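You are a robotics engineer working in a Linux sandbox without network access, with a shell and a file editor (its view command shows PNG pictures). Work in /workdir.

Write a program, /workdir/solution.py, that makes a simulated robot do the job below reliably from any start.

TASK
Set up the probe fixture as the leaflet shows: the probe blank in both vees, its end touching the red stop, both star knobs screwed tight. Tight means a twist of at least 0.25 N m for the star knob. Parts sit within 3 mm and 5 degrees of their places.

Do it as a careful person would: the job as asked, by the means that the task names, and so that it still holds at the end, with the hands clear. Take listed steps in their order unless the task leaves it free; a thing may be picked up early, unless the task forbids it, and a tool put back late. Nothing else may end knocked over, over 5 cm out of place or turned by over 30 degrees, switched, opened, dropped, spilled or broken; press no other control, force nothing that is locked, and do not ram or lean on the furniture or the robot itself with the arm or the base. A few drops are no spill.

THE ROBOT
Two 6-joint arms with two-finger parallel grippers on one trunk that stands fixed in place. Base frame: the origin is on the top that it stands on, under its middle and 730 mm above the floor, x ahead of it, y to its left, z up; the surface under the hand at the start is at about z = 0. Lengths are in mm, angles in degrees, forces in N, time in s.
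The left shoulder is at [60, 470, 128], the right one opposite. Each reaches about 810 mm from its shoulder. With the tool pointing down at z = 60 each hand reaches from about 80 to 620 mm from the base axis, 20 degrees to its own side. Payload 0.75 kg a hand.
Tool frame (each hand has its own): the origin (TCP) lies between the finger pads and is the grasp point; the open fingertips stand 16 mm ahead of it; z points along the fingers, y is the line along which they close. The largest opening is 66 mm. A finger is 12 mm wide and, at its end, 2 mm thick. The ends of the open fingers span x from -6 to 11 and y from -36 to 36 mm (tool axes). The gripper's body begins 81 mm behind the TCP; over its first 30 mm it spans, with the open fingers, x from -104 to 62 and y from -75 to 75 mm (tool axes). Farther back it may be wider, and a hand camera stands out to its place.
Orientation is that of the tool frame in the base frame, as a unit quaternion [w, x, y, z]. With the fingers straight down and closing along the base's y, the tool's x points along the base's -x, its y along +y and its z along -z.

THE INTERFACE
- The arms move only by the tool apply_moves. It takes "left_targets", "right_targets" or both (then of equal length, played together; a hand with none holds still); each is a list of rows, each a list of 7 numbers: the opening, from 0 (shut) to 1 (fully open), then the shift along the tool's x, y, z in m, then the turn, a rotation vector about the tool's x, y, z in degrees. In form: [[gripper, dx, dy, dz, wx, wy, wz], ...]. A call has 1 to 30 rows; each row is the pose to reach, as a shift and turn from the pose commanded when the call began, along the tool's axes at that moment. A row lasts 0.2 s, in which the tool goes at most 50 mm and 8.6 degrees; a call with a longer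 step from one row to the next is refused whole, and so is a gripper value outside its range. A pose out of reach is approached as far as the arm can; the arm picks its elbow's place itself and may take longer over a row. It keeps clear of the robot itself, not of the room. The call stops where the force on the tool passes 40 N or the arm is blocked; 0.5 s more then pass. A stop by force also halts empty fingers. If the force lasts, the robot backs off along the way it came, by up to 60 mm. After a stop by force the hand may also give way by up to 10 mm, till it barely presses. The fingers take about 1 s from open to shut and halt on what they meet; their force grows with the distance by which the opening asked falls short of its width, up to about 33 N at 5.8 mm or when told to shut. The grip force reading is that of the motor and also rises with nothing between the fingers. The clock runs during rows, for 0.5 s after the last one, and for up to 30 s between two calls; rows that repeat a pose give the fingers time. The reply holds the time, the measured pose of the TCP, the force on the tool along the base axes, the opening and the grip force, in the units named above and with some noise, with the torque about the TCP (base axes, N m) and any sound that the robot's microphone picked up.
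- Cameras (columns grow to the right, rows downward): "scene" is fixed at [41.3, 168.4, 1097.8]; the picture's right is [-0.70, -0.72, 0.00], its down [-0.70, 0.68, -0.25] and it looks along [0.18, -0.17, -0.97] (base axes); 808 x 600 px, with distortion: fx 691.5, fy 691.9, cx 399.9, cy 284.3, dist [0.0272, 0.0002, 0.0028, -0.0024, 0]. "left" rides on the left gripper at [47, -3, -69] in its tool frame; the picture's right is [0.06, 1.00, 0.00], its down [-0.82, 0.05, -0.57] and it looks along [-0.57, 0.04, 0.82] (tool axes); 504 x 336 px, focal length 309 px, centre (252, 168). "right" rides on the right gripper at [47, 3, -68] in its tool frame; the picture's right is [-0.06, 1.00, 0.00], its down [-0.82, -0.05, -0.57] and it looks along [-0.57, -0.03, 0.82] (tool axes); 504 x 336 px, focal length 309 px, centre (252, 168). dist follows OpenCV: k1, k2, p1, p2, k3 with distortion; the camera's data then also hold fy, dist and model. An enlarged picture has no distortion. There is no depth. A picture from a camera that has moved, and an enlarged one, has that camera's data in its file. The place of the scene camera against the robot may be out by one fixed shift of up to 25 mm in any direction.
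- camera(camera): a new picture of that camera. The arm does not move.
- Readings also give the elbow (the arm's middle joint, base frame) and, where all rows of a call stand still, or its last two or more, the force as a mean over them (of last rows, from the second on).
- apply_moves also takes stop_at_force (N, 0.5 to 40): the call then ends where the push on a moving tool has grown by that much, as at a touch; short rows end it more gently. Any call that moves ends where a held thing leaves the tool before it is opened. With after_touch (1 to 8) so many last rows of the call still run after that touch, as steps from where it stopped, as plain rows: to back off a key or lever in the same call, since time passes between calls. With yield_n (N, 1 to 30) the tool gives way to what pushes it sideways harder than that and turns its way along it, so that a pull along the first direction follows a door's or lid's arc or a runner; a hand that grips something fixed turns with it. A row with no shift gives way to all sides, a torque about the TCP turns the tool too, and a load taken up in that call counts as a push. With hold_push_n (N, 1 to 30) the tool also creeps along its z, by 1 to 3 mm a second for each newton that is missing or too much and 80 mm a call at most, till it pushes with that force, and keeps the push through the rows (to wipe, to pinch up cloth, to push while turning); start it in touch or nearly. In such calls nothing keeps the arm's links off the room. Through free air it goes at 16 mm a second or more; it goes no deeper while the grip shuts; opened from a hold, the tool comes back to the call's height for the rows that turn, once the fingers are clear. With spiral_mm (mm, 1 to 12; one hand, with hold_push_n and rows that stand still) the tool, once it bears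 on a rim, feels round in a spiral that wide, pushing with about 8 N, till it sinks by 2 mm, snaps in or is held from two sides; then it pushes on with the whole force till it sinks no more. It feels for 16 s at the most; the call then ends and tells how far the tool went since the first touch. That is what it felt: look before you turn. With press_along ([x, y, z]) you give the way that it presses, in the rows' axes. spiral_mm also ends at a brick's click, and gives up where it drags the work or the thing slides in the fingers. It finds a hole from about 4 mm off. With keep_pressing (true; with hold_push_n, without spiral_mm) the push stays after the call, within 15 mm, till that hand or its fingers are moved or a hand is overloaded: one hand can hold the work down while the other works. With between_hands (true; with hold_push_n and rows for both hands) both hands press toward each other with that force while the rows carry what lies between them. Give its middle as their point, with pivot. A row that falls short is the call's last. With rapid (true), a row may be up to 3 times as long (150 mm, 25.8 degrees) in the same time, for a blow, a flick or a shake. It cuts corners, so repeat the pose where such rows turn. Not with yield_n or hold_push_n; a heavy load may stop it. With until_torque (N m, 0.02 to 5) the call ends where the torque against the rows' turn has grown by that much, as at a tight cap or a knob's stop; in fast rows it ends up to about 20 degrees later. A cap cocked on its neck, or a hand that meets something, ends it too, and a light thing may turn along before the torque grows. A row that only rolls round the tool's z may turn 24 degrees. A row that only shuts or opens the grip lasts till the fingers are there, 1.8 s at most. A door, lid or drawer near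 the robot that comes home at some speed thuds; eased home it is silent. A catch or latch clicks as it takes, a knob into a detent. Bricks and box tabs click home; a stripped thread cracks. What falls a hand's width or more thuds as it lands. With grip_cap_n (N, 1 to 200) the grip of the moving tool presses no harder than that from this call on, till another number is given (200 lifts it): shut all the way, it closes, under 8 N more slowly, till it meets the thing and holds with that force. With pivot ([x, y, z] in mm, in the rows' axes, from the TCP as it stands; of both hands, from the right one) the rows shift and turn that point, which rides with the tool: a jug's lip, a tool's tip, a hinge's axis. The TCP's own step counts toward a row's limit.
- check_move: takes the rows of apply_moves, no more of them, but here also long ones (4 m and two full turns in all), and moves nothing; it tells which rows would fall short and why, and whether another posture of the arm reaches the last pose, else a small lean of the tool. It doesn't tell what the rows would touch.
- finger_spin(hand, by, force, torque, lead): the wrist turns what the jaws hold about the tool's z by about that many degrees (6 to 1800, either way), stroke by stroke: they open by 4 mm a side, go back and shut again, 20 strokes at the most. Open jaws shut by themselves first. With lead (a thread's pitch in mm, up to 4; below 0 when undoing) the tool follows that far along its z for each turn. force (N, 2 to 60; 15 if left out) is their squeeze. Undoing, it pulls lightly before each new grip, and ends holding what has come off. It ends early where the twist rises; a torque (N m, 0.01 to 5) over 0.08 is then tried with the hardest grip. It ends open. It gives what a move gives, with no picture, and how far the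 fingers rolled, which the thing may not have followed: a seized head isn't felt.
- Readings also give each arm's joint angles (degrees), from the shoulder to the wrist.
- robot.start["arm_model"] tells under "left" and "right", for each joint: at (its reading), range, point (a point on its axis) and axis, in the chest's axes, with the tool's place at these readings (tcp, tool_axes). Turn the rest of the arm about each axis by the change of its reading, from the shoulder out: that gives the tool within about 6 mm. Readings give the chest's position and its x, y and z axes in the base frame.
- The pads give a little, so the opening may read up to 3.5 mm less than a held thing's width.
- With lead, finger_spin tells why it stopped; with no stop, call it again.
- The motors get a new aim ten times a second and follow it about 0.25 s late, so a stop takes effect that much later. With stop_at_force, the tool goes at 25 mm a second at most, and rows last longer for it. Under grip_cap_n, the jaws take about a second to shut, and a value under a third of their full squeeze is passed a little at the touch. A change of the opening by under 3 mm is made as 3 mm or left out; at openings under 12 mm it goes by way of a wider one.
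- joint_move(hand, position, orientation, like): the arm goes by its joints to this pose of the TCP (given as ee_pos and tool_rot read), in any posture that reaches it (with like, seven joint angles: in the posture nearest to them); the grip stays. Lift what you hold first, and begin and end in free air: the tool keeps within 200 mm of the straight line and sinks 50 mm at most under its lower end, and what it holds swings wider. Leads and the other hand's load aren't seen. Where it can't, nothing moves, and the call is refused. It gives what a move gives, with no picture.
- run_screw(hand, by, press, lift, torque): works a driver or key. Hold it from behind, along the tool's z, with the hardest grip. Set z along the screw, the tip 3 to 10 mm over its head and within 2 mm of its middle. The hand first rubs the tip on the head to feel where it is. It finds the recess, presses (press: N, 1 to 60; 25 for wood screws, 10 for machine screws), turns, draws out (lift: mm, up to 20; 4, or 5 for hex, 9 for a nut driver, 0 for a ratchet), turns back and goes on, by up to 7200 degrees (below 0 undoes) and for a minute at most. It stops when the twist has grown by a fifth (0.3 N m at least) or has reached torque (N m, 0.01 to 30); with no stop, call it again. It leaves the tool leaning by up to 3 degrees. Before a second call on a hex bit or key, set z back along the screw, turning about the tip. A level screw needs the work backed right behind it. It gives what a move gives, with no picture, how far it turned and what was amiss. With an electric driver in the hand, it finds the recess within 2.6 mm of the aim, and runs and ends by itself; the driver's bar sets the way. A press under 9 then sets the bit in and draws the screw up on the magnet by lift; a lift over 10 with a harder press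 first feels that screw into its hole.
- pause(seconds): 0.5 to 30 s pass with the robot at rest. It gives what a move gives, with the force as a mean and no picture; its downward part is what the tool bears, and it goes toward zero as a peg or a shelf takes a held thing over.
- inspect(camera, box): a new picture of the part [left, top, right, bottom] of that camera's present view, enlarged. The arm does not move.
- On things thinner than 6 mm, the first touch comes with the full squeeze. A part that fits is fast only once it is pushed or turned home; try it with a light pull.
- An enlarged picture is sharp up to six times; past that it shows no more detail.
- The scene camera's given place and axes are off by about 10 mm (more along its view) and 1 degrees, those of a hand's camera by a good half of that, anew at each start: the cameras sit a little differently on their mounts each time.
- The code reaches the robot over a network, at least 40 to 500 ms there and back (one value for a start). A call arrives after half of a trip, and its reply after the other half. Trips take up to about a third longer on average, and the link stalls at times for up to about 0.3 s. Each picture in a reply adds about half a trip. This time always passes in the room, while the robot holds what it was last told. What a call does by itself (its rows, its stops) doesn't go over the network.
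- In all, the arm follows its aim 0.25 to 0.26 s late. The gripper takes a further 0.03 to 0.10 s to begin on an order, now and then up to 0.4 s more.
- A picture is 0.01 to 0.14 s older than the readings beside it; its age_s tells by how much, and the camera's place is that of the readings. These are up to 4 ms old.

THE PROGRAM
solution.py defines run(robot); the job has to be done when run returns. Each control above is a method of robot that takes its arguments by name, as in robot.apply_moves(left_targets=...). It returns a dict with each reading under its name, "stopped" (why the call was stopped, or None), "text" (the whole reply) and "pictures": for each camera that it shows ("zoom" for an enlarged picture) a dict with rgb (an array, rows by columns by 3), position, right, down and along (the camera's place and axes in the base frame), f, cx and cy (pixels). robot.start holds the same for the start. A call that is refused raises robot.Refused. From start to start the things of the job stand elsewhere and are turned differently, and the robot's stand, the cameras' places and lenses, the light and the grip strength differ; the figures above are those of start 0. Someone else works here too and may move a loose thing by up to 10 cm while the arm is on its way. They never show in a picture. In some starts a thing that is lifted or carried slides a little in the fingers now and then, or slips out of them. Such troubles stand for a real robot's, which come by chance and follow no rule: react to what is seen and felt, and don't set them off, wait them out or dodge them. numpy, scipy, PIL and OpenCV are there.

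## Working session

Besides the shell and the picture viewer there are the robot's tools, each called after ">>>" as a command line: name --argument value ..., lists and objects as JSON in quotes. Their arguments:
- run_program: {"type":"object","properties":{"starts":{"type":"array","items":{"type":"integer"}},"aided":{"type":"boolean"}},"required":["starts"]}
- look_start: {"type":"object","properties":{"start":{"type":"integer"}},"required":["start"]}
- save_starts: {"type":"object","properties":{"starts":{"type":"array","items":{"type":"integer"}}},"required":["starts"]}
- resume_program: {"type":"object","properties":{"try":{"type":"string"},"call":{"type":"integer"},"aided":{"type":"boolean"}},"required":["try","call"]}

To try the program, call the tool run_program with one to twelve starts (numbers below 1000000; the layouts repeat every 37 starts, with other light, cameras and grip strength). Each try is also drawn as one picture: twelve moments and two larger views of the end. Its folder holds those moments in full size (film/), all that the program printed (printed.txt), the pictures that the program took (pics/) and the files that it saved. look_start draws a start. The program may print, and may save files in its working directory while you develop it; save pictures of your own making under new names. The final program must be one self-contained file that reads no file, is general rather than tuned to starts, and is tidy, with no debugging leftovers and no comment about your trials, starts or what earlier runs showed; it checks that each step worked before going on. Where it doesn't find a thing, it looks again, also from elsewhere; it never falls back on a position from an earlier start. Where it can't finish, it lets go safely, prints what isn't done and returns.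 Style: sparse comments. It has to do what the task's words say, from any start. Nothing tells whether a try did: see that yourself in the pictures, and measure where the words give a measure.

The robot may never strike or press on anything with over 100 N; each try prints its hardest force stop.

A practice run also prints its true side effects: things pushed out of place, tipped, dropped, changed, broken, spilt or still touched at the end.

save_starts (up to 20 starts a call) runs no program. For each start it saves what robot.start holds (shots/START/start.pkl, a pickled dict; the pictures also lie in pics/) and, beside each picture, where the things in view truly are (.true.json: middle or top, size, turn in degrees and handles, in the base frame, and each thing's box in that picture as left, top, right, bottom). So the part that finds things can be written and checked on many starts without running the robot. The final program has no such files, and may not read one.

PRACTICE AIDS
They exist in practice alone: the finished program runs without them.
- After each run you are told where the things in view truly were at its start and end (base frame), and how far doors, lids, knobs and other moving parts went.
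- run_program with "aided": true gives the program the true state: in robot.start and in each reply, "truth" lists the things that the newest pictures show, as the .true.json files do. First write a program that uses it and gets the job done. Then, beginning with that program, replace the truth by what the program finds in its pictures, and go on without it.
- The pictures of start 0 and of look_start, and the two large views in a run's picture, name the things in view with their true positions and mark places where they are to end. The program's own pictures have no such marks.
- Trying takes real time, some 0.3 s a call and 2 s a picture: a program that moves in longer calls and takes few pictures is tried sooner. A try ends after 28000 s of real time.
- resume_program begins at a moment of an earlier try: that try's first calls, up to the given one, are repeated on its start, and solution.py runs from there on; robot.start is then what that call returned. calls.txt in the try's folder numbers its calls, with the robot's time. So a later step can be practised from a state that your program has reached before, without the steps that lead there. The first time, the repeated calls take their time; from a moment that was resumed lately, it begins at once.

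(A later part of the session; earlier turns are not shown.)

```bash
cd /workdir; for s in 0 1 4 14 22 9 16 28; do echo "== $s"; grep -E "spin|tighten|seated star" runs/015_start$s/log.txt | cut -c1-150; done
```

```text
== 0
815|1605   seated star knob [ 0.05 -0.2   0.32] tilt 0.2 [0.9  0.81 0.85 0.89 0.5  0.9 ]
815|1605 tighten right 0.00 [74.95 38.18 58.79 -0.44 82.9   1.01]
827|1694   spin 274.0 5 None crept -10.4 w 65.9 [ 75.06  38.21  57.48  -0.55  84.79 150.48]
833|1703   seated star knob [-0.05  0.1   7.37] tilt 0.4 [0.9  0.91 0.61 0.92 0.57 0.21]
833|1703 tighten right 0.00 [74.96 38.25 58.8  -0.44 82.83  1.05]
843|1786   spin 247.0 5 None crept -7.8 w 65.9 [ 74.71  39.01  56.67  -0.14  85.12 175.27]
849|1796   seated star knob [0.03 0.02 6.61] tilt 0.1 [0.9  0.9  0.89 0.88 0.62 0.25]
849|1796 tighten right 0.00 [74.95 38.26 58.92 -0.44 82.69  1.06]
858|1876   spin 434.0 8 None crept -2.4 w 65.9 [ 74.89  39.3   56.93  -0.28  84.98 146.94]
859|1943   spin 412.0 4 None crept -2.3 w 65.9 [ 74.87  38.86  58.02  -0.08  83.53 150.02]
860|2022   spin 361.0 6 None crept 11.8 w 65.5 [ 74.57  40.11  58.74   0.49  82.69 148.4 ]
866|2032   seated star knob [-0.22 -0.01  2.61] tilt 0.3 [0.92 0.92 0.91 0.88 0.67 0.77]
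866|2032 tighten right 0.00 [74.97 38.36 59.53 -0.44 81.99  1.12]
875|2122   spin 271.0 5 the grip shut on nothing crept -14.0 w 0.0 [ 75.02  39.45  55.19  -0.68  86.06 156.56]
881|2133   seated star knob [-0.26  0.03  1.6 ] tilt 0.3 [0.9  0.75 0.83 0.9  0.51 0.44]
881|2133 tighten right 0.00 [74.97 38.4  59.65 -0.44 81.83  1.16]
891|2220   spin 153.0 5 None crept 39.8 w 65.9 [ 74.4   40.29  64.5    1.34  74.69 168.51]
897|2230   seated star knob [-0.01 -0.18  1.14] tilt 0.1 [0.87 0.8  0.75 0.87 0.8  0.8 ]
897|2230 tighten right 0.00 [74.94 38.39 59.75 -0.44 81.74  1.16]
906|2309   spin 219.0 5 the twist at the wrist rose to the torqu crept -5.7 w 65.9 [75.03 39.09 57.49 -0.78 84.18 51.46]
912|2319   seated star knob [-0.2   0.07  0.58] tilt 0.4 [0.89 0.88 0.73 0.89 0.47 0.42]
== 1
1007|1692   seated star knob [-0.43  0.26  0.9 ] tilt 1.5 [0.83 0.81 0.52 0.58 0.46 0.83]
1007|1692 tighten left 0.00 [-42.64  32.61  67.46  -2.26  79.44   0.07]
1019|1774   spin 570.0 8 None crept -2.8 w 59.4 [-42.08  32.46  67.58  -3.67  79.21 147.3 ]
1020|1838   spin 900.0 6 None crept -8.8 w 59.2 [-42.14  32.32  67.26  -3.71  79.84 144.69]
1026|1847   seated star knob [0.02 0.06 2.49] tilt 0.4 [0.9  0.9  0.89 0.66 0.89 0.32]
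1026|1847 tighten left 0.00 [-42.59  32.9   68.14  -2.26  78.47   0.07]
1035|1922   spin 351.0 4 the grip shut on nothing crept -17.2 w 0.0 [-42.83  33.3   64.49  -2.3   82.33  13.95]
1041|1932   seated star knob [-0.36 -0.04  1.02] tilt 0.6 [0.81 0.82 0.76 0.75 0.77 0.75]
1041|1932 tighten left 0.00 [-42.62  32.95  68.35  -2.26  78.21   0.07]
1050|2026   spin 431.0 4 the grip shut on nothing crept -24.5 w 0.0 [-41.76  32.4   64.82  -2.17  81.69 117.33]
1056|2035   seated star knob [-0.22  0.19  0.28] tilt 0.3 [0.87 0.87 0.79 0.58 0.56 0.45]
1056|2035 tighten left 0.00 [-42.59  32.95  68.5   -2.26  78.07   0.04]
1065|2058   spin 28.0 2 the twist at the wrist rose to the torqu crept -0.1 w 59.0 [-42.52  33.13  68.2   -2.05  78.97  27.1 ]
1066|2072   spin 11.0 2 the twist at the wrist rose to the torqu crept -3.8 w 59.4 [-42.79  33.47  66.9   -1.48  80.28  49.41]
1072|2080   seated star knob [-0.09 -0.03  0.19] tilt 0.3 [0.86 0.86 0.73 0.52 0.49 0.43]
1124|2160   seated star knob [-0.22 -0.44  1.12] tilt 0.1 [0.91 0.91 0.92 0.91 0.52 0.71]
1124|2160 tighten left 0.00 [-51.96  46.32  42.98  -2.2   90.24  -0.04]
1136|2243   spin 152.0 4 the grip shut on nothing crept 56.3 w 20.3 [-52.03  47.21  52.42  -1.61  78.86 156.86]
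1142|2252   seated star knob [-0.37  0.07  7.64] tilt 0.8 [0.85 0.85 0.57 0.71 0.45 0.16]
1142|2252 tighten left 0.00 [-51.93  46.17  43.48  -2.2   89.89  -0.04]
1152|2333   spin 511.0 5 None crept 9.4 w 65.5 [-52.57  46.17  46.06  -1.26  87.21 175.13]
1158|2342   seated star knob [-0.06  0.09  5.99] tilt 0.4 [0.92 0.84 0.9  0.5  0.48 0.23]
1158|2342 tighten left 0.00 [-51.91  46.18  43.79  -2.2   89.58  -0.04]
1168|2426   spin 332.0 6 None crept 6.7 w 65.5 [-53.02  44.37  48.45  -0.37  84.76 175.31]
1174|2434   seated star knob [-0.09  0.26  4.45] tilt 0.3 [0.89 0.88 0.89 0.84 0.68 0.3 ]
1174|2434 tighten left 0.00 [-51.9   46.13  44.17  -2.2   89.24  -0.04]
1183|2511   spin 383.0 7 None crept -8.0 w 66.1 [-52.07  48.59  38.04  -1.99  94.21 147.97]
1189|2520   seated star knob [ 0.25 -0.36  2.42] tilt 0.5 [0.79 0.77 0.76 0.64 0.58 0.39]
1189|2520 tighten left 0.00 [-51.92  46.36  44.14  -2.2   89.05  -0.02]
1199|2605   spin 332.0 5 None crept 37.4 w 65.9 [-52.6   46.97  50.24  -0.46  81.48 174.13]
1205|2614   seated star knob [-0.27  0.27  2.25] tilt 0.4 [0.87 0.87 0.6  0.85 0.5  0.25]
1205|2614 tighten left 0.00 [-51.91  46.12  44.62  -2.2   88.81   0.01]
1214|2696   spin 243.0 6 None crept 3.9 w 66.1 [-52.4   48.89  40.29  -1.64  92.15 175.35]
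1215|2759   spin 2.0 2 the grip shut on nothing crept 51.0 w 24.7 [-52.32  48.67  49.73  -0.76  81.93 167.16]
1221|2768   seated star knob [-0.31  0.09  1.61] tilt 0.5 [0.9  0.88 0.82 0.48 0.89 0.89]
== 4
656|1286   seated star knob [-0.06 -0.5   0.61] tilt 0.5 [0.9  0.85 0.8  0.87 0.77 0.9 ]
656|1286 tighten right 0.00 [69.07 35.81 62.18 -4.96 83.12  0.67]
667|1371   spin 332.0 5 None crept -7.6 w 66.0 [ 68.21  36.13  60.46  -4.38  85.31 175.41]
673|1380   seated star knob [-0.06 -0.22  6.74] tilt 0.3 [0.91 0.89 0.91 0.9  0.63 0.21]
673|1380 tighten right 0.00 [69.09 35.92 62.29 -4.96 82.9   0.67]
682|1456   spin 433.0 8 None crept -10.2 w 66.0 [ 68.89  36.89  58.85  -4.53  86.68 146.82]
688|1466   seated star knob [ 0.2  -0.28  5.26] tilt 0.5 [0.85 0.76 0.78 0.51 0.48 0.24]
688|1466 tighten right 0.00 [69.06 35.97 62.48 -4.96 82.66  0.64]
697|1538   spin 239.0 3 the grip shut on nothing crept -12.1 w 0.0 [ 68.55  36.33  59.49  -4.42  86.21 174.54]
703|1548   seated star knob [ 0.07 -0.27  4.33] tilt 0.3 [0.92 0.92 0.92 0.84 0.75 0.29]
703|1548 tighten right 0.00 [69.07 36.   62.61 -4.96 82.5   0.63]
713|1628   spin 485.0 9 None crept -11.7 w 59.8 [ 69.12  37.03  59.14  -5.17  86.54 146.05]
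719|1638   seated star knob [ 0.11 -0.13  2.55] tilt 0.3 [0.9  0.9  0.79 0.87 0.71 0.29]
719|1638 tighten right 0.00 [69.07 36.1  62.77 -4.96 82.23  0.59]
729|1720   spin 284.0 5 None crept -7.2 w 66.0 [ 68.57  35.93  62.22  -4.62  83.68 149.57]
735|1730   seated star knob [-0.08 -0.32  1.89] tilt 0.4 [0.91 0.9  0.8  0.73 0.47 0.29]
735|1730 tighten right 0.00 [69.08 36.06 62.97 -4.96 82.07  0.56]
745|1810   spin 222.0 5 None crept -14.1 w 66.0 [ 68.2   36.4   60.26  -4.24  85.01 175.39]
751|1818   seated star knob [-0.11 -0.3   1.32] tilt 0.2 [0.88 0.86 0.68 0.49 0.56 0.86]
== 14
850|1334   seated star knob [-0.08  0.04  0.02] tilt 0.2 [0.86 0.8  0.82 0.5  0.5  0.82]
850|1334 tighten right 0.00 [57.69 31.13 70.67 -2.89 80.09 -0.82]
861|1409   spin 451.0 8 None crept -5.4 w 58.9 [ 57.49  31.34  69.74  -2.55  81.93 147.1 ]
867|1417   seated star knob [-0.09  0.2   6.24] tilt 0.4 [0.89 0.78 0.74 0.53 0.52 0.26]
867|1417 tighten right 0.00 [57.7  31.22 70.82 -2.89 79.86 -0.81]
876|1490   spin 511.0 8 None crept -5.3 w 60.0 [ 57.71  31.95  68.84  -2.99  82.42 146.32]
882|1498   seated star knob [-0.04  0.1   4.32] tilt 0.4 [0.88 0.81 0.71 0.87 0.5  0.31]
882|1498 tighten right 0.00 [57.68 31.29 71.07 -2.89 79.54 -0.8 ]
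891|1552   spin 151.0 3 the grip shut on nothing crept -13.9 w 0.0 [ 57.88  31.67  67.82  -3.35  82.95 -31.24]
897|1561   seated star knob [-0.15 -0.33  4.52] tilt 0.3 [0.85 0.83 0.67 0.51 0.84 0.39]
897|1561 tighten right 0.00 [57.68 31.2  71.18 -2.89 79.52 -0.8 ]
906|1638   spin 510.0 8 None crept -7.9 w 66.1 [ 57.48  31.66  69.26  -2.42  81.77 145.05]
912|1646   seated star knob [-0.06  0.11  2.13] tilt 0.4 [0.89 0.89 0.6  0.58 0.48 0.44]
912|1646 tighten right 0.00 [57.68 31.39 71.33 -2.89 79.18 -0.79]
921|1717   spin 510.0 8 None crept -9.4 w 60.0 [ 57.49  31.87  68.99  -2.57  82.22 145.4 ]
927|1725   seated star knob [-0.13 -0.04  0.2 ] tilt 0.2 [0.87 0.81 0.71 0.78 0.75 0.81]
927|1725 tighten right 0.00 [57.68 31.45 71.6  -2.9  78.85 -0.79]
936|1769   spin 226.0 5 the twist at the wrist rose to the torqu crept 2.9 w 59.2 [ 57.65  31.85  71.55  -2.7   78.71 128.91]
937|1791   spin 0.0 2 the twist at the wrist rose to the torqu crept 2.8 w 58.3 [ 57.62  31.86  71.54  -2.93  79.18 -46.81]
943|1798   seated star knob [-0.03 -0.13 -0.37] tilt 0.1 [0.89 0.89 0.63 0.65 0.48 0.65]
972|1840   seated star knob [-0.09  0.04  0.01] tilt 0.4 [0.89 0.87 0.86 0.48 0.89 0.89]
972|1840 tighten left 0.00 [-56.3   36.13  61.67   2.32  81.04  -0.91]
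985|1919   spin 870.0 6 None crept -5.3 w 66.1 [-56.53  37.18  60.12   2.55  82.92 154.84]
991|1927   seated star knob [0.07 0.05 4.5 ] tilt 0.4 [0.84 0.83 0.74 0.84 0.55 0.43]
991|1927 tighten left 0.00 [-56.29  36.23  62.1    2.32  80.5   -0.91]
1000|2006   spin 330.0 3 the grip shut on nothing crept -15.2 w 0.0 [-56.34  37.28  57.42   2.47  85.42 174.95]
1006|2015   seated star knob [-0.04 -0.02  3.21] tilt 0.3 [0.92 0.92 0.88 0.83 0.86 0.31]
1006|2015 tighten left 0.00 [-56.3   36.28  62.27   2.32  80.29  -0.89]
1015|2089   spin 302.0 4 None crept -11.6 w 66.1 [-56.21  36.5   59.81   2.25  82.33 149.65]
1021|2098   seated star knob [0.12 0.09 2.27] tilt 0.4 [0.93 0.9  0.82 0.93 0.5  0.67]
1021|2098 tighten left 0.00 [-56.29  36.31  62.39   2.32  80.13  -0.88]
1030|2169   spin 330.0 3 the grip shut on nothing crept -17.9 w 0.0 [-56.2   36.91  57.96   2.41  84.61 136.22]
1036|2178   seated star knob [ 0.09 -0.19  0.65] tilt 0.5 [0.88 0.87 0.87 0.85 0.66 0.66]
1036|2178 tighten left 0.00 [-56.3   36.41  62.53   2.32  79.89  -0.89]
1045|2228   spin 150.0 2 the grip shut on nothing crept -14.1 w 0.0 [-56.63  37.4   58.11   2.76  83.97 -31.84]
1051|2237   seated star knob [-0.17 -0.14  0.57] tilt 0.6 [0.87 0.85 0.86 0.71 0.85 0.87]
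1051|2237 tighten left 0.00 [-56.32  36.38  62.61   2.32  79.85  -0.9 ]
1060|2329   spin 262.0 4 the grip shut on nothing crept -19.6 w 0.0 [-56.56  37.17  57.72   2.87  84.93  96.23]
1066|2338   seated star knob [ 0.04  0.1  -0.1 ] tilt 0.3 [0.89 0.89 0.72 0.5  0.54 0.89]
== 22
854|1359   seated star knob [-0.27  0.09 -0.12] tilt 0.6 [0.89 0.81 0.8  0.52 0.47 0.89]
854|1359 tighten right 0.00 [48.11 38.68 56.77 -0.5  84.98  1.45]
865|1446   spin 450.0 6 None crept -12.0 w 66.0 [ 48.42  39.24  54.19  -1.23  87.58 150.5 ]
871|1454   seated star knob [-0.04 -0.01  6.12] tilt 0.0 [0.85 0.85 0.59 0.53 0.44 0.22]
871|1454 tighten right 0.00 [48.1  38.73 56.97 -0.5  84.73  1.47]
880|1525   spin 511.0 8 None crept 5.1 w 60.0 [ 48.23  40.21  55.86  -0.88  85.8  148.86]
886|1533   seated star knob [-0.07  0.08  4.52] tilt 0.1 [0.85 0.84 0.66 0.85 0.52 0.25]
886|1533 tighten right 0.00 [48.11 38.79 57.16 -0.5  84.48  1.48]
895|1618   spin 510.0 8 None crept -10.8 w 66.0 [ 48.15  39.48  54.36  -0.82  87.67 148.49]
901|1626   seated star knob [-0.14  0.07  2.56] tilt 0.2 [0.85 0.81 0.78 0.76 0.73 0.58]
901|1626 tighten right 0.00 [48.11 38.83 57.47 -0.5  84.13  1.49]
910|1700   spin 304.0 4 None crept -12.2 w 65.7 [ 48.45  40.11  53.31  -1.65  88.64 165.43]
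916|1708   seated star knob [-0.05 -0.15  1.29] tilt 0.1 [0.87 0.81 0.79 0.87 0.49 0.78]
916|1708 tighten right 0.00 [48.09 38.84 57.69 -0.5  83.89  1.48]
925|1789   spin 425.0 9 the twist at the wrist rose to the torqu crept -10.8 w 58.0 [ 48.01  39.14  55.62  -0.48  86.55 161.62]
931|1797   seated star knob [-0.01 -0.13 -0.12] tilt 0.1 [0.87 0.86 0.65 0.58 0.49 0.58]
931|1797 tighten right 0.00 [48.09 38.9  57.86 -0.5  83.67  1.47]
940|1820   spin 7.0 2 the twist at the wrist rose to the torqu crept 0.7 w 59.3 [48.09 39.28 57.64 -0.58 83.45 16.83]
941|1833   spin 0.0 2 the twist at the wrist rose to the torqu crept 0.9 w 58.2 [48.14 39.28 57.68 -0.85 83.64 22.22]
947|1841   seated star knob [-0.23  0.05  0.12] tilt 0.7 [0.89 0.84 0.8  0.5  0.51 0.51]
978|1884   seated star knob [-0.24 -0.53  0.4 ] tilt 0.5 [0.84 0.78 0.77 0.51 0.47 0.84]
978|1884 tighten left 0.00 [-52.98  44.44  46.34  -3.48  89.12   0.66]
990|1972   spin 153.0 5 None crept 19.1 w 66.0 [-53.21  44.68  49.84  -3.52  85.03 147.03]
996|1980   seated star knob [-0.08  0.12  7.17] tilt 0.4 [0.91 0.91 0.91 0.91 0.75 0.21]
996|1980 tighten left 0.00 [-52.91  44.31  46.75  -3.48  88.84   0.66]
1005|2052   spin 421.0 5 None crept 0.8 w 66.0 [-53.38  44.02  47.92  -2.81  88.63 149.66]
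1006|2118   spin 62.0 3 None crept 11.7 w 66.0 [-53.87  44.4   49.32  -2.06  86.43 175.29]
1012|2126   seated star knob [0.09 0.   5.7 ] tilt 0.3 [0.9  0.9  0.58 0.51 0.46 0.21]
1012|2126 tighten left 0.00 [-52.91  44.39  46.9   -3.48  88.62   0.69]
1021|2198   spin 405.0 8 None crept -12.8 w 59.2 [-53.    45.41  42.8   -3.7   92.49 149.48]
1027|2206   seated star knob [-0.11 -0.16  4.29] tilt 0.4 [0.91 0.91 0.7  0.5  0.91 0.32]
1027|2206 tighten left 0.00 [-52.94  44.4   47.14  -3.48  88.36   0.71]
1037|2290   spin 192.0 5 None crept 24.6 w 65.7 [-53.8   45.45  49.68  -2.02  85.32 146.88]
1043|2297   seated star knob [-0.    0.15  3.59] tilt 0.3 [0.93 0.92 0.71 0.56 0.93 0.29]
1043|2297 tighten left 0.00 [-52.91  44.36  47.34  -3.48  88.19   0.73]
1052|2382   spin 576.0 6 None crept 7.5 w 66.0 [-53.48  44.73  48.42  -2.4   87.76 148.31]
1058|2390   seated star knob [-0.15 -0.17  1.07] tilt 0.5 [0.84 0.84 0.79 0.79 0.8  0.8 ]
1058|2390 tighten left 0.00 [-52.94  44.42  47.72  -3.48  87.76   0.77]
1068|2468   spin 209.0 5 None crept 1.2 w 66.0 [-53.98  44.74  48.02  -2.31  87.13 175.32]
1069|2524   spin 41.0 3 the arm has no room for the strokes crept -4.2 w 38.6 [-53.68  45.06  46.45  -1.73  89.23 175.28]
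1075|2532   seated star knob [ 0.05 -0.05  0.96] tilt 0.5 [0.89 0.88 0.86 0.86 0.76 0.86]
== 9
695|1179   seated star knob [-0.26  0.18  0.99] tilt 0.9 [0.82 0.78 0.72 0.83 0.72 0.82]
695|1179 tighten left 0.00 [-58.35  21.97  86.     2.62  70.72   2.82]
707|1259   spin 870.0 6 None crept 3.1 w 65.9 [-58.23  22.3   86.64   2.38  69.37 155.88]
708|1324   spin 900.0 6 None crept 7.2 w 58.3 [-58.13  22.92  87.12   2.61  68.31 153.24]
714|1332   seated star knob [-0.27  0.34  2.  ] tilt 0.1 [0.85 0.77 0.84 0.77 0.82 0.39]
714|1332 tighten left 0.00 [-58.33  22.3   86.81   2.62  69.57   2.87]
723|1388   spin 431.0 5 the twist at the wrist rose to the torqu crept -2.8 w 65.9 [-58.26  22.86  85.39   2.75  71.13  45.24]
724|1402   spin 0.0 2 the twist at the wrist rose to the torqu crept -2.9 w 58.3 [-58.21  22.84  85.39   2.71  71.15  49.98]
730|1410   seated star knob [-0.42  0.31 -0.01] tilt 0.2 [0.92 0.91 0.65 0.91 0.89 0.91]
761|1469   seated star knob [0.11 0.07 0.28] tilt 1.0 [0.74 0.73 0.61 0.45 0.71 0.74]
761|1469 tighten left 0.00 [-68.54  10.17 103.76   2.6   64.84   2.85]
773|1556   spin 900.0 7 None crept -1.3 w 58.3 [-68.61  10.23 103.94   2.85  64.14  -1.26]
774|1621   spin 900.0 7 None crept -3.2 w 58.3 [-68.48  10.43 103.9    2.61  63.86  -5.43]
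775|1661   spin 415.0 5 the twist at the wrist rose to the torqu crept -2.3 w 58.3 [-68.58  10.41 104.45   2.74  63.05  15.03]
776|1674   spin 0.0 2 the twist at the wrist rose to the torqu crept -2.2 w 58.3 [-68.57  10.42 104.44   2.71  63.09  19.59]
782|1682   seated star knob [ 0.06  0.35 -0.04] tilt 0.2 [0.93 0.92 0.8  0.53 0.49 0.49]
== 16
1045|1761   seated star knob [-0.23 -0.01 -0.22] tilt 0.6 [0.91 0.86 0.79 0.5  0.51 0.91]
1045|1761 tighten right 0.00 [50.82 32.89 67.36  0.8  77.68 -2.55]
1057|1847   spin 870.0 6 None crept -4.3 w 66.0 [ 50.65  31.68  68.96   0.42  75.5  144.37]
1058|1895   spin 41.0 1 the grip shut on nothing crept -14.1 w 0.0 [50.8  32.06 66.44  0.57 77.34  3.98]
1064|1904   seated star knob [-0.04 -0.12  4.39] tilt 0.5 [0.91 0.9  0.89 0.66 0.87 0.43]
1064|1904 tighten right 0.00 [50.81 33.03 67.71  0.8  77.18 -2.56]
1074|1989   spin 661.0 5 None crept 11.7 w 65.8 [ 50.02  31.96  71.56   2.    73.46 144.37]
1080|1996   seated star knob [-0.12  0.14  2.64] tilt 0.2 [0.93 0.91 0.9  0.79 0.83 0.59]
1080|1996 tighten right 0.00 [50.83 33.11 67.91  0.8  76.9  -2.57]
1089|2071   spin 511.0 8 None crept -2.5 w 59.0 [ 50.89  33.91  66.18   0.52  78.68 145.74]
1090|2110   spin 136.0 3 the twist at the wrist rose to the torqu crept -0.2 w 66.0 [50.75 34.36 65.94  0.52 78.67 76.67]
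1091|2124   spin 7.0 2 the twist at the wrist rose to the torqu crept 0.2 w 59.3 [50.81 34.52 65.76  0.25 78.96 93.83]
1097|2131   seated star knob [-0.2   0.11  0.47] tilt 0.3 [0.92 0.84 0.81 0.91 0.48 0.84]
1125|2171   seated star knob [-0.13  0.28  0.28] tilt 0.8 [0.84 0.79 0.8  0.54 0.49 0.84]
1125|2171 tighten left 0.00 [-55.15  42.57  49.5    2.03  87.42  -2.47]
1138|2257   spin 451.0 5 None crept 2.0 w 66.0 [-55.14  42.8   50.43   2.21  86.04 157.61]
1139|2320   spin 710.0 5 None crept -6.9 w 66.0 [-55.11  43.    48.84   1.86  87.93 144.97]
1145|2327   seated star knob [ 0.   -0.02  2.91] tilt 0.4 [0.85 0.85 0.82 0.8  0.73 0.27]
1145|2327 tighten left 0.00 [-55.16  42.67  50.29   2.03  86.53  -2.51]
1155|2398   spin 274.0 4 None crept -8.7 w 65.8 [-55.    44.17  46.9    1.91  89.55 172.77]
1161|2406   seated star knob [0.16 0.01 2.43] tilt 0.4 [0.91 0.87 0.79 0.49 0.53 0.33]
1161|2406 tighten left 0.00 [-55.14  42.69  50.34   2.03  86.46  -2.53]
1170|2480   spin 152.0 5 the twist at the wrist rose to the torqu crept 21.2 w 65.8 [-55.05  42.43  55.44   2.2   80.04 -19.5 ]
1176|2488   seated star knob [-0.01 -0.16  1.98] tilt 0.7 [0.9  0.88 0.8  0.49 0.53 0.87]
1176|2488 tighten left 0.00 [-55.15  42.72  50.37   2.03  86.4   -2.52]
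1185|2572   spin 214.0 5 None crept -2.1 w 66.0 [-55.2   44.97  46.3    2.34  90.18 171.45]
1186|2634   spin 281.0 6 None crept 6.6 w 59.3 [-55.22  45.13  47.86   2.39  88.66 147.53]
1192|2641   seated star knob [-0.16  0.04 -0.31] tilt 0.3 [0.8  0.77 0.67 0.7  0.48 0.39]
1192|2641 tighten left 0.00 [-55.17  42.69  50.86   2.03  85.94  -2.5 ]
1201|2670   spin 104.0 3 the twist at the wrist rose to the torqu crept 4.7 w 58.0 [-54.39  44.94  47.96   2.23  85.95 140.99]
1202|2685   spin 0.0 0 the grip shut on nothing crept 10.0 w 0.0 [-52.73  44.94  49.01   3.6   84.5  109.49]
1208|2693   seated star knob [-0.21  0.19 -0.12] tilt 0.4 [0.7  0.61 0.61 0.45 0.4  0.61]
1208|2693 tighten left 0.00 [-55.16  42.67  50.87   2.03  85.96  -2.48]
1218|2720   spin 42.0 2 the twist at the wrist rose to the torqu crept 1.5 w 59.5 [-55.11  42.9   51.99   2.13  84.73  25.37]
1219|2734   spin 18.0 2 the twist at the wrist rose to the torqu crept -3.5 w 59.3 [-55.25  43.25  50.39   2.43  86.18  47.66]
1225|2741   seated star knob [ 0.06  0.22 -0.04] tilt 0.2 [0.88 0.85 0.66 0.56 0.47 0.85]
== 28
842|1392   seated star knob [-0.02 -0.03 -0.03] tilt 0.4 [0.9  0.83 0.74 0.84 0.51 0.9 ]
842|1392 tighten right 0.00 [71.97 38.97 57.03 -1.6  85.25 -0.21]
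853|1469   spin 571.0 8 None crept -8.3 w 58.8 [ 71.89  39.15  55.22  -1.39  87.22 146.77]
859|1477   seated star knob [ 0.26 -0.04  5.76] tilt 0.2 [0.88 0.84 0.79 0.48 0.48 0.3 ]
859|1477 tighten right 0.00 [71.95 39.01 57.33 -1.6  84.91 -0.21]
868|1549   spin 511.0 8 None crept -8.6 w 58.2 [ 71.78  39.55  54.63  -1.43  88.   146.08]
874|1557   seated star knob [ 0.24 -0.05  3.78] tilt 0.4 [0.89 0.87 0.66 0.85 0.79 0.33]
874|1557 tighten right 0.00 [71.95 39.06 57.63 -1.6  84.57 -0.22]
883|1638   spin 383.0 5 None crept -1.8 w 65.7 [ 71.83  40.18  55.13  -1.52  87.48 149.92]
884|1709   spin 740.0 7 the twist at the wrist rose to the torqu crept -2.7 w 58.2 [71.83 41.06 53.89 -1.53 88.48 13.2 ]
885|1722   spin 0.0 2 the twist at the wrist rose to the torqu crept -2.9 w 58.5 [71.75 41.29 53.45 -0.95 89.23 16.56]
891|1730   seated star knob [ 0.   -0.13 -0.05] tilt 0.3 [0.85 0.85 0.6  0.66 0.47 0.6 ]
947|1827   seated star knob [ 0.13 -0.17  0.23] tilt 0.2 [0.91 0.88 0.85 0.91 0.49 0.91]
947|1827 tighten right 0.00 [64.29 22.83 84.15 -1.62 74.24 -0.24]
958|1900   spin 870.0 6 None crept -10.0 w 65.7 [ 64.34  22.88  82.33  -1.76  77.18 147.23]
964|1908   seated star knob [0.03 0.16 4.84] tilt 0.3 [0.92 0.91 0.92 0.91 0.62 0.38]
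964|1908 tighten right 0.00 [64.32 23.05 84.41 -1.62 73.75 -0.23]
974|1985   spin 900.0 7 None crept -0.7 w 60.0 [64.4  23.57 83.96 -1.86 74.42 -4.29]
975|2026   spin 441.0 5 the twist at the wrist rose to the torqu crept 0.4 w 59.4 [64.43 23.55 84.5  -1.95 73.5  53.87]
976|2039   spin 0.0 2 the twist at the wrist rose to the torqu crept 0.9 w 58.5 [64.56 23.6  84.53 -1.65 73.89 60.11]
982|2047   seated star knob [-0.14 -0.18  0.11] tilt 0.3 [0.93 0.9  0.68 0.5  0.54 0.68]
```

```bash
cd /workdir && tail -42 runs/015_start10/log.txt | cut -c1-260
```

```text
800|1642   near 40 [ 0.09 -0.07 -0.11] share 0.84
803|1646   near 14 [-0.06  0.04  0.02] share 0.88
805|1650   at grasp [-0.2   0.09  0.29] opening 53
806|1716   spin 151.0 3 the grip shut on nothing crept 55.0 w 28.2 [ 65.56  48.2   50.38  -1.33  81.01 177.11]
812|1726   seated star knob [-0.18 -0.2   6.26] tilt 0.4 [0.93 0.89 0.79 0.54 0.52 0.18]
812|1726 tighten right 0.00 [65.75 46.03 44.57 -1.01 89.12 -0.76]
815|1732   near 40 [ 0.07 -0.07 -0.12] share 0.86
818|1736   near 14 [ 0.06 -0.02 -0.04] share 0.77
820|1741   at grasp [-0.19  0.18  0.5 ] opening 53
821|1774   spin 164.0 5 the arm has no room for the strokes crept 22.7 w 34.1 [ 65.68  44.87  50.46  -0.62  83.17 175.44]
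827|1785   seated star knob [-0.13  0.05  5.61] tilt 0.3 [0.83 0.79 0.72 0.51 0.81 0.24]
827|1785 tighten right 0.00 [65.76 46.07 44.61 -1.01 89.03 -0.78]
830|1789   near 40 [ 0.15 -0.1  -0.14] share 0.83
833|1794   near 14 [ 0.12 -0.02 -0.07] share 0.83
835|1798   at grasp [ 0.64 -0.19 -0.59] opening 53
836|1856   spin 150.0 2 the grip shut on nothing crept 52.8 w 28.8 [ 65.57  47.31  52.04  -1.43  79.22 177.01]
838|1857 REBASE refused
839|1859 SHORT ['right hand out of reach, approached as far as the arm can: row 1 (row 1: joint 6 at its end (1 is at the shoulder); short by 16.0 mm and 2.0 degrees)'] [ 65.47  47.24  52.25  -1.12  78.9  176.7 ] [0.4, 2.1, 1.2]
840|1859 REBASE refused
840|1859 MISHAP the right arm fell short
841|1860 SHORT ['right hand out of reach, approached as far as the arm can: row 1 (row 1: joint 6 at its end (1 is at the shoulder); short by 17.0 mm and 2.0 degrees)'] [ 65.5   47.2   52.4   -1.12  78.79 176.73] [-0.2, 2.8, 1.4]
842|1860 REBASE refused
842|1860 tighten right 0.00 [65.73 46.07 44.66 -1.01 88.99 -0.78]
843|1863 SHORT ['right hand out of reach, approached as far as the arm can: row 1 (row 1: joint 6 at its end (1 is at the shoulder); short by 17.0 mm and 2.0 degrees)'] [ 65.26  47.25  52.28  -1.38  78.88 176.7 ] [1.7, 1.6, 2.0]
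844|1863 REBASE refused
846|1866 SHORT ['right hand out of reach, approached as far as the arm can: row 1 (row 1: joint 6 at its end (1 is at the shoulder); short by 16.0 mm and 2.0 degrees)'] [ 65.47  47.2   52.38  -1.38  78.83 176.66] [0.7, 1.9, 0.9]
847|1866 REBASE refused
847|1866 MISHAP the right arm fell short
848|1867 SHORT ['right hand out of reach, approached as far as the arm can: row 1 (row 1: joint 6 at its end (1 is at the shoulder); short by 16.0 mm and 2.0 degrees)'] [ 65.48  47.19  52.4   -1.38  78.82 176.67] [1.6, 1.6, 1.0]
849|1867 REBASE refused
849|1867 tighten left 0.00 [-61.77  30.92  71.51   1.96  79.77  -3.82]
850|1869 SHORT ['right hand out of reach, approached as far as the arm can: row 1 (row 1: joint 6 at its end (1 is at the shoulder); short by 16.0 mm and 2.0 degrees)'] [ 65.48  47.19  52.4   -1.38  78.82 176.67] [0.6, 2.0, 1.3]
851|1869 REBASE refused
853|1871 SHORT ['right hand out of reach, approached as far as the arm can: row 1 (row 1: joint 6 at its end (1 is at the shoulder); short by 16.0 mm and 2.0 degrees)'] [ 65.49  47.18  52.42  -1.38  78.81 176.68] [1.6, 0.7, 2.1]
854|1871 REBASE refused
854|1871 MISHAP the right arm fell short
855|1873 SHORT ['right hand out of reach, approached as far as the arm can: row 1 (row 1: joint 6 at its end (1 is at the shoulder); short by 17.0 mm and 2.0 degrees)'] [ 65.49  47.18  52.42  -1.38  78.81 176.68] [-0.3, 1.3, 1.0]
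856|1873 REBASE refused
858|1876 SHORT ['right hand out of reach, approached as far as the arm can: row 1 (row 1: joint 6 at its end (1 is at the shoulder); short by 16.0 mm and 2.0 degrees)'] [ 65.5   47.14  52.49  -1.38  78.78 176.68] [0.6, 0.8, 1.1]
859|1876 REBASE refused
860|1878 SHORT ['right hand out of reach, approached as far as the arm can: row 1 (row 1: joint 6 at its end (1 is at the shoulder); short by 16.0 mm and 2.0 degrees)'] [ 65.5   47.14  52.49  -1.38  78.78 176.68] [0.3, -0.1, 0.3]
861|1878 REBASE refused
```

View /workdir/runs/015_start10/film.png

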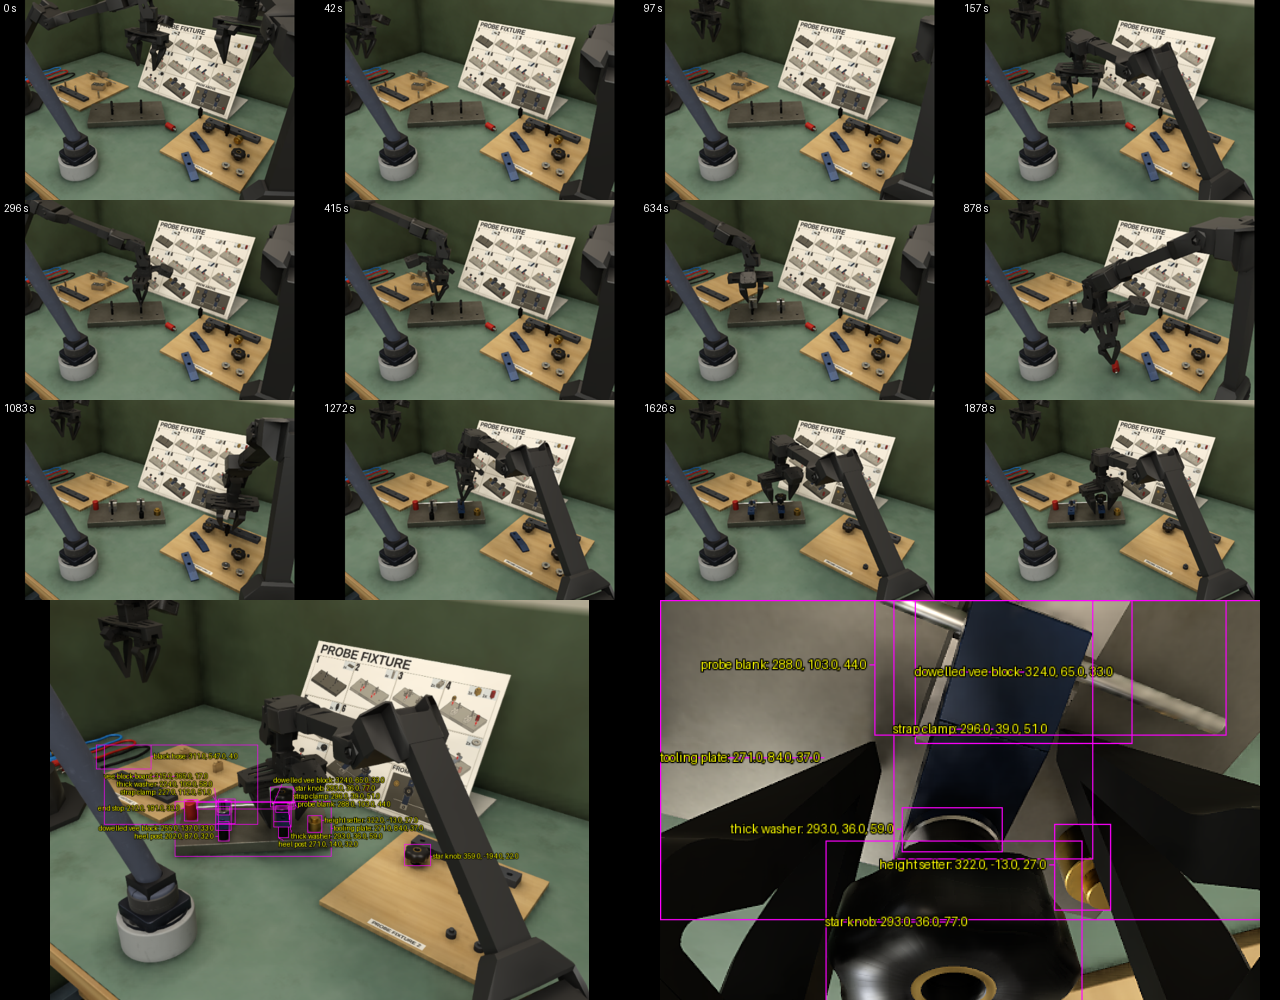

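```bash
cd /workdir && awk -F'|' '$1>=212 && $1<=340' runs/015_start32/log.txt | cut -c1-250; grep "spot dowel" runs/015_start32/log.txt
```

```text
212|378   at grasp [ 0.23 -0.53  1.12] opening 22
213|380   shut w 6.6 off 0.1 [ 0.01  0.   -0.22]
215|382   gauge 0 [0.67 0.66 0.31] [-0.13 -0.08  0.21] [ 0.16 -0.09  0.  ] w 6.6
218|385   plate agreement 0.82
219|385   gauge 0 [0.62 0.36 0.38 0.37] [0.25 0.05 0.18] [ 0.02 -0.11  0.  ] w 6.6
221|388   over [ 0.09  0.13 -0.23]
222|390   in 0 [ 0.29 -1.25  3.4 ] [-0.4, 0.2, 9.0]
223|392   in 0 [-0.09 -0.74 -2.79] [-0.1, -1.9, 1.5]
224|393   down 0 -1 [-0.36 -0.89  1.92] [-1.4, -0.6, 6.0]
229|401   seated dowel pin [0.18 0.29 0.3 ] tilt 0.3 [0.72 0.66 0.4  0.21 0.26 0.72]
233|412 examine dowel pin [ 89.53 364.34  15.15] moved [ 0.79 -0.35  0.32] tilt 0 score 0.71 T0
233|412 plan dowel pin left cost 5.4 tilts 40 40  [230.22  18.07   8.  ]
234|418 SHORT ["left hand out of reach, approached as far as the arm can: row 17 (row 17: the arm would meet the robot's body; short by 1.0 mm and 6.0 degrees)"] [-70.57 -10.01 138.79  -5.66  87.81  44.74] [-1.6, 3.4, -0.3]
235|418 REBASE refused
235|418 MISHAP the left arm fell short
240|425 examine dowel pin [199.51 262.9   12.81] moved [  0.87 -13.74  -0.27] tilt 90 score 0.53 T57
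242|430 examine dowel pin [199.39 267.01  13.3 ] moved [ 0.75 -9.63  0.22] tilt 90 score 0.52 T58
242|430 plan dowel pin left cost 6.0 tilts 45 45  [230.22  18.07   8.  ]
246|442   near 40 [ 0.1  -0.22 -0.07] share 0.57
249|445   near 14 [ 0.05 -0.16 -0.16] share 0.55
251|448   at grasp [ 0.03 -1.41  1.79] opening 22
252|450   at grasp [ 0.46 -1.1   0.82]
253|451   shut w 0.0 off 0.7 [ 0.4   0.   -0.14]
253|451 MISHAP the fingers did not close on the dowel pin as they should
259|461 examine dowel pin [198.32 248.1   16.51] moved [-0.26 -7.58  3.39] tilt 90 score 0.59 T52
261|466 examine dowel pin [198.11 257.35  18.1 ] moved [-0.47  1.67  4.98] tilt 81 score 0.35 T55
265|477 examine dowel pin [ 89.41 364.22  14.86] moved [-0.11 -0.11 -0.29] tilt 0 score 0.64 T0
265|477 plan dowel pin left cost 6.8 tilts 40 40  [230.22  18.07   8.  ]
266|484 SHORT ["left hand out of reach, approached as far as the arm can: row 22 (row 22: the arm would meet the robot's body; short by 1.0 mm and 9.0 degrees)"] [-58.99  -9.38 138.95 -11.24  88.34  18.46] [0.1, 1.3, -0.5]
267|485 MISHAP the left arm fell short
272|494 examine dowel pin [199.04 278.05  12.9 ] moved [-0.49 11.42 -0.16] tilt 90 score 0.50 T65
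274|498 examine dowel pin [198.86 268.78  13.1 ] moved [-0.68  2.16  0.03] tilt 90 score 0.48 T60
274|498 plan dowel pin right cost 6.7 tilts 50 40  [230.22  18.07   8.  ]
278|510   near 40 [ 0.09 -0.04 -0.07] share 0.50
281|513   near 14 [-0.03 -0.01 -0.06] share 0.47
283|516   at grasp [-0.55  1.89  0.27] opening 22
284|517   shut w 0.0 off -0.1 [ 0.04 -0.    0.17]
284|517 MISHAP the fingers did not close on the dowel pin as they should
288|528 SHORT ["left hand out of reach, approached as far as the arm can: row 10 (row 10: the arm would meet the robot's body; short by 7.0 mm and 2.0 degrees)"] [-61.52 -13.78 139.    -7.69  84.27  -3.27] [0.3, 0.2, 1.7]
292|535 examine dowel pin [ 89.15 364.33  14.81] moved [-0.26  0.11 -0.05] tilt 0 score 0.74 T0
292|535 plan dowel pin left cost 7.3 tilts 45 45  [230.22  18.07   8.  ]
293|541 SHORT ["left hand out of reach, approached as far as the arm can: row 15 (row 15: the arm would meet the robot's body; short by 2.0 mm and 7.0 degrees)"] [-76.49  -8.45 138.57  -2.73  88.2   60.  ] [-0.1, 2.1, -0.7]
294|541 REBASE refused
294|541 MISHAP the left arm fell short
299|548 examine dowel pin [199.16 275.91  13.45] moved [0.24 7.18 0.49] tilt 90 score 0.55 T63
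301|553 examine dowel pin [199.11 267.61  13.22] moved [ 0.19 -1.12  0.26] tilt 90 score 0.54 T59
301|553 plan dowel pin left cost 7.6 tilts 45 45  [230.22  18.07   8.  ]
304|560   near 40 [ 0.03 -0.01  0.02] share 0.61
307|563   near 14 [-0.   -0.01 -0.03] share 0.53
309|566   at grasp [3.6  0.76 1.55] opening 22
310|567   at grasp [4.75 1.13 1.06]
311|569   shut w 0.0 off -3.1 [-0.58  0.    0.73]
311|569 MISHAP the fingers did not close on the dowel pin as they should
317|582 examine dowel pin [ 89.3  364.2   14.91] moved [ 0.15 -0.13  0.1 ] tilt 0 score 0.69 T0
317|582 plan dowel pin left cost 9.9 tilts 40 40  [230.22  18.07   8.  ]
318|592 SHORT ["left hand out of reach, approached as far as the arm can: row 22 (row 22: the arm would meet the robot's body; short by 1.0 mm and 5.0 degrees)"] [-72.36 -12.73 139.41  -4.5   86.23   3.32] [-0.4, 0.9, 0.3]
319|593 MISHAP the left arm fell short
324|601 examine dowel pin [196.76 255.14  12.88] moved [ -2.37 -12.45  -0.33] tilt 90 score 0.57 T56
326|606 examine dowel pin [199.55 276.61  13.05] moved [ 0.41  9.02 -0.16] tilt 90 score 0.45 T63
326|606 plan dowel pin left cost 9.7 tilts 40 50 relay [131. 171.   0.]
329|616   near 40 [ 0.06 -0.16 -0.  ] share 0.50
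332|619   near 14 [ 0.06 -0.16 -0.01] share 0.47
334|622   at grasp [0.33 0.43 0.93] opening 22
335|624   shut w 0.0 off -0.6 [ 0.33  0.   -0.15]
335|624 MISHAP the fingers did not close on the dowel pin as they should
96|164 spot dowel pin [291. 197.  24.] t0 s0.72 T1; [251. 369.  24.] t0 s0.54 T1; [249. 239.  24.] t0 s0.44 T1; [ 89. 365.  15.] t0 s0.44 T1; [199. 277.  13.] t90 s0.42 T64; [199. 256.  13.] t90 s0.41 T55;
```

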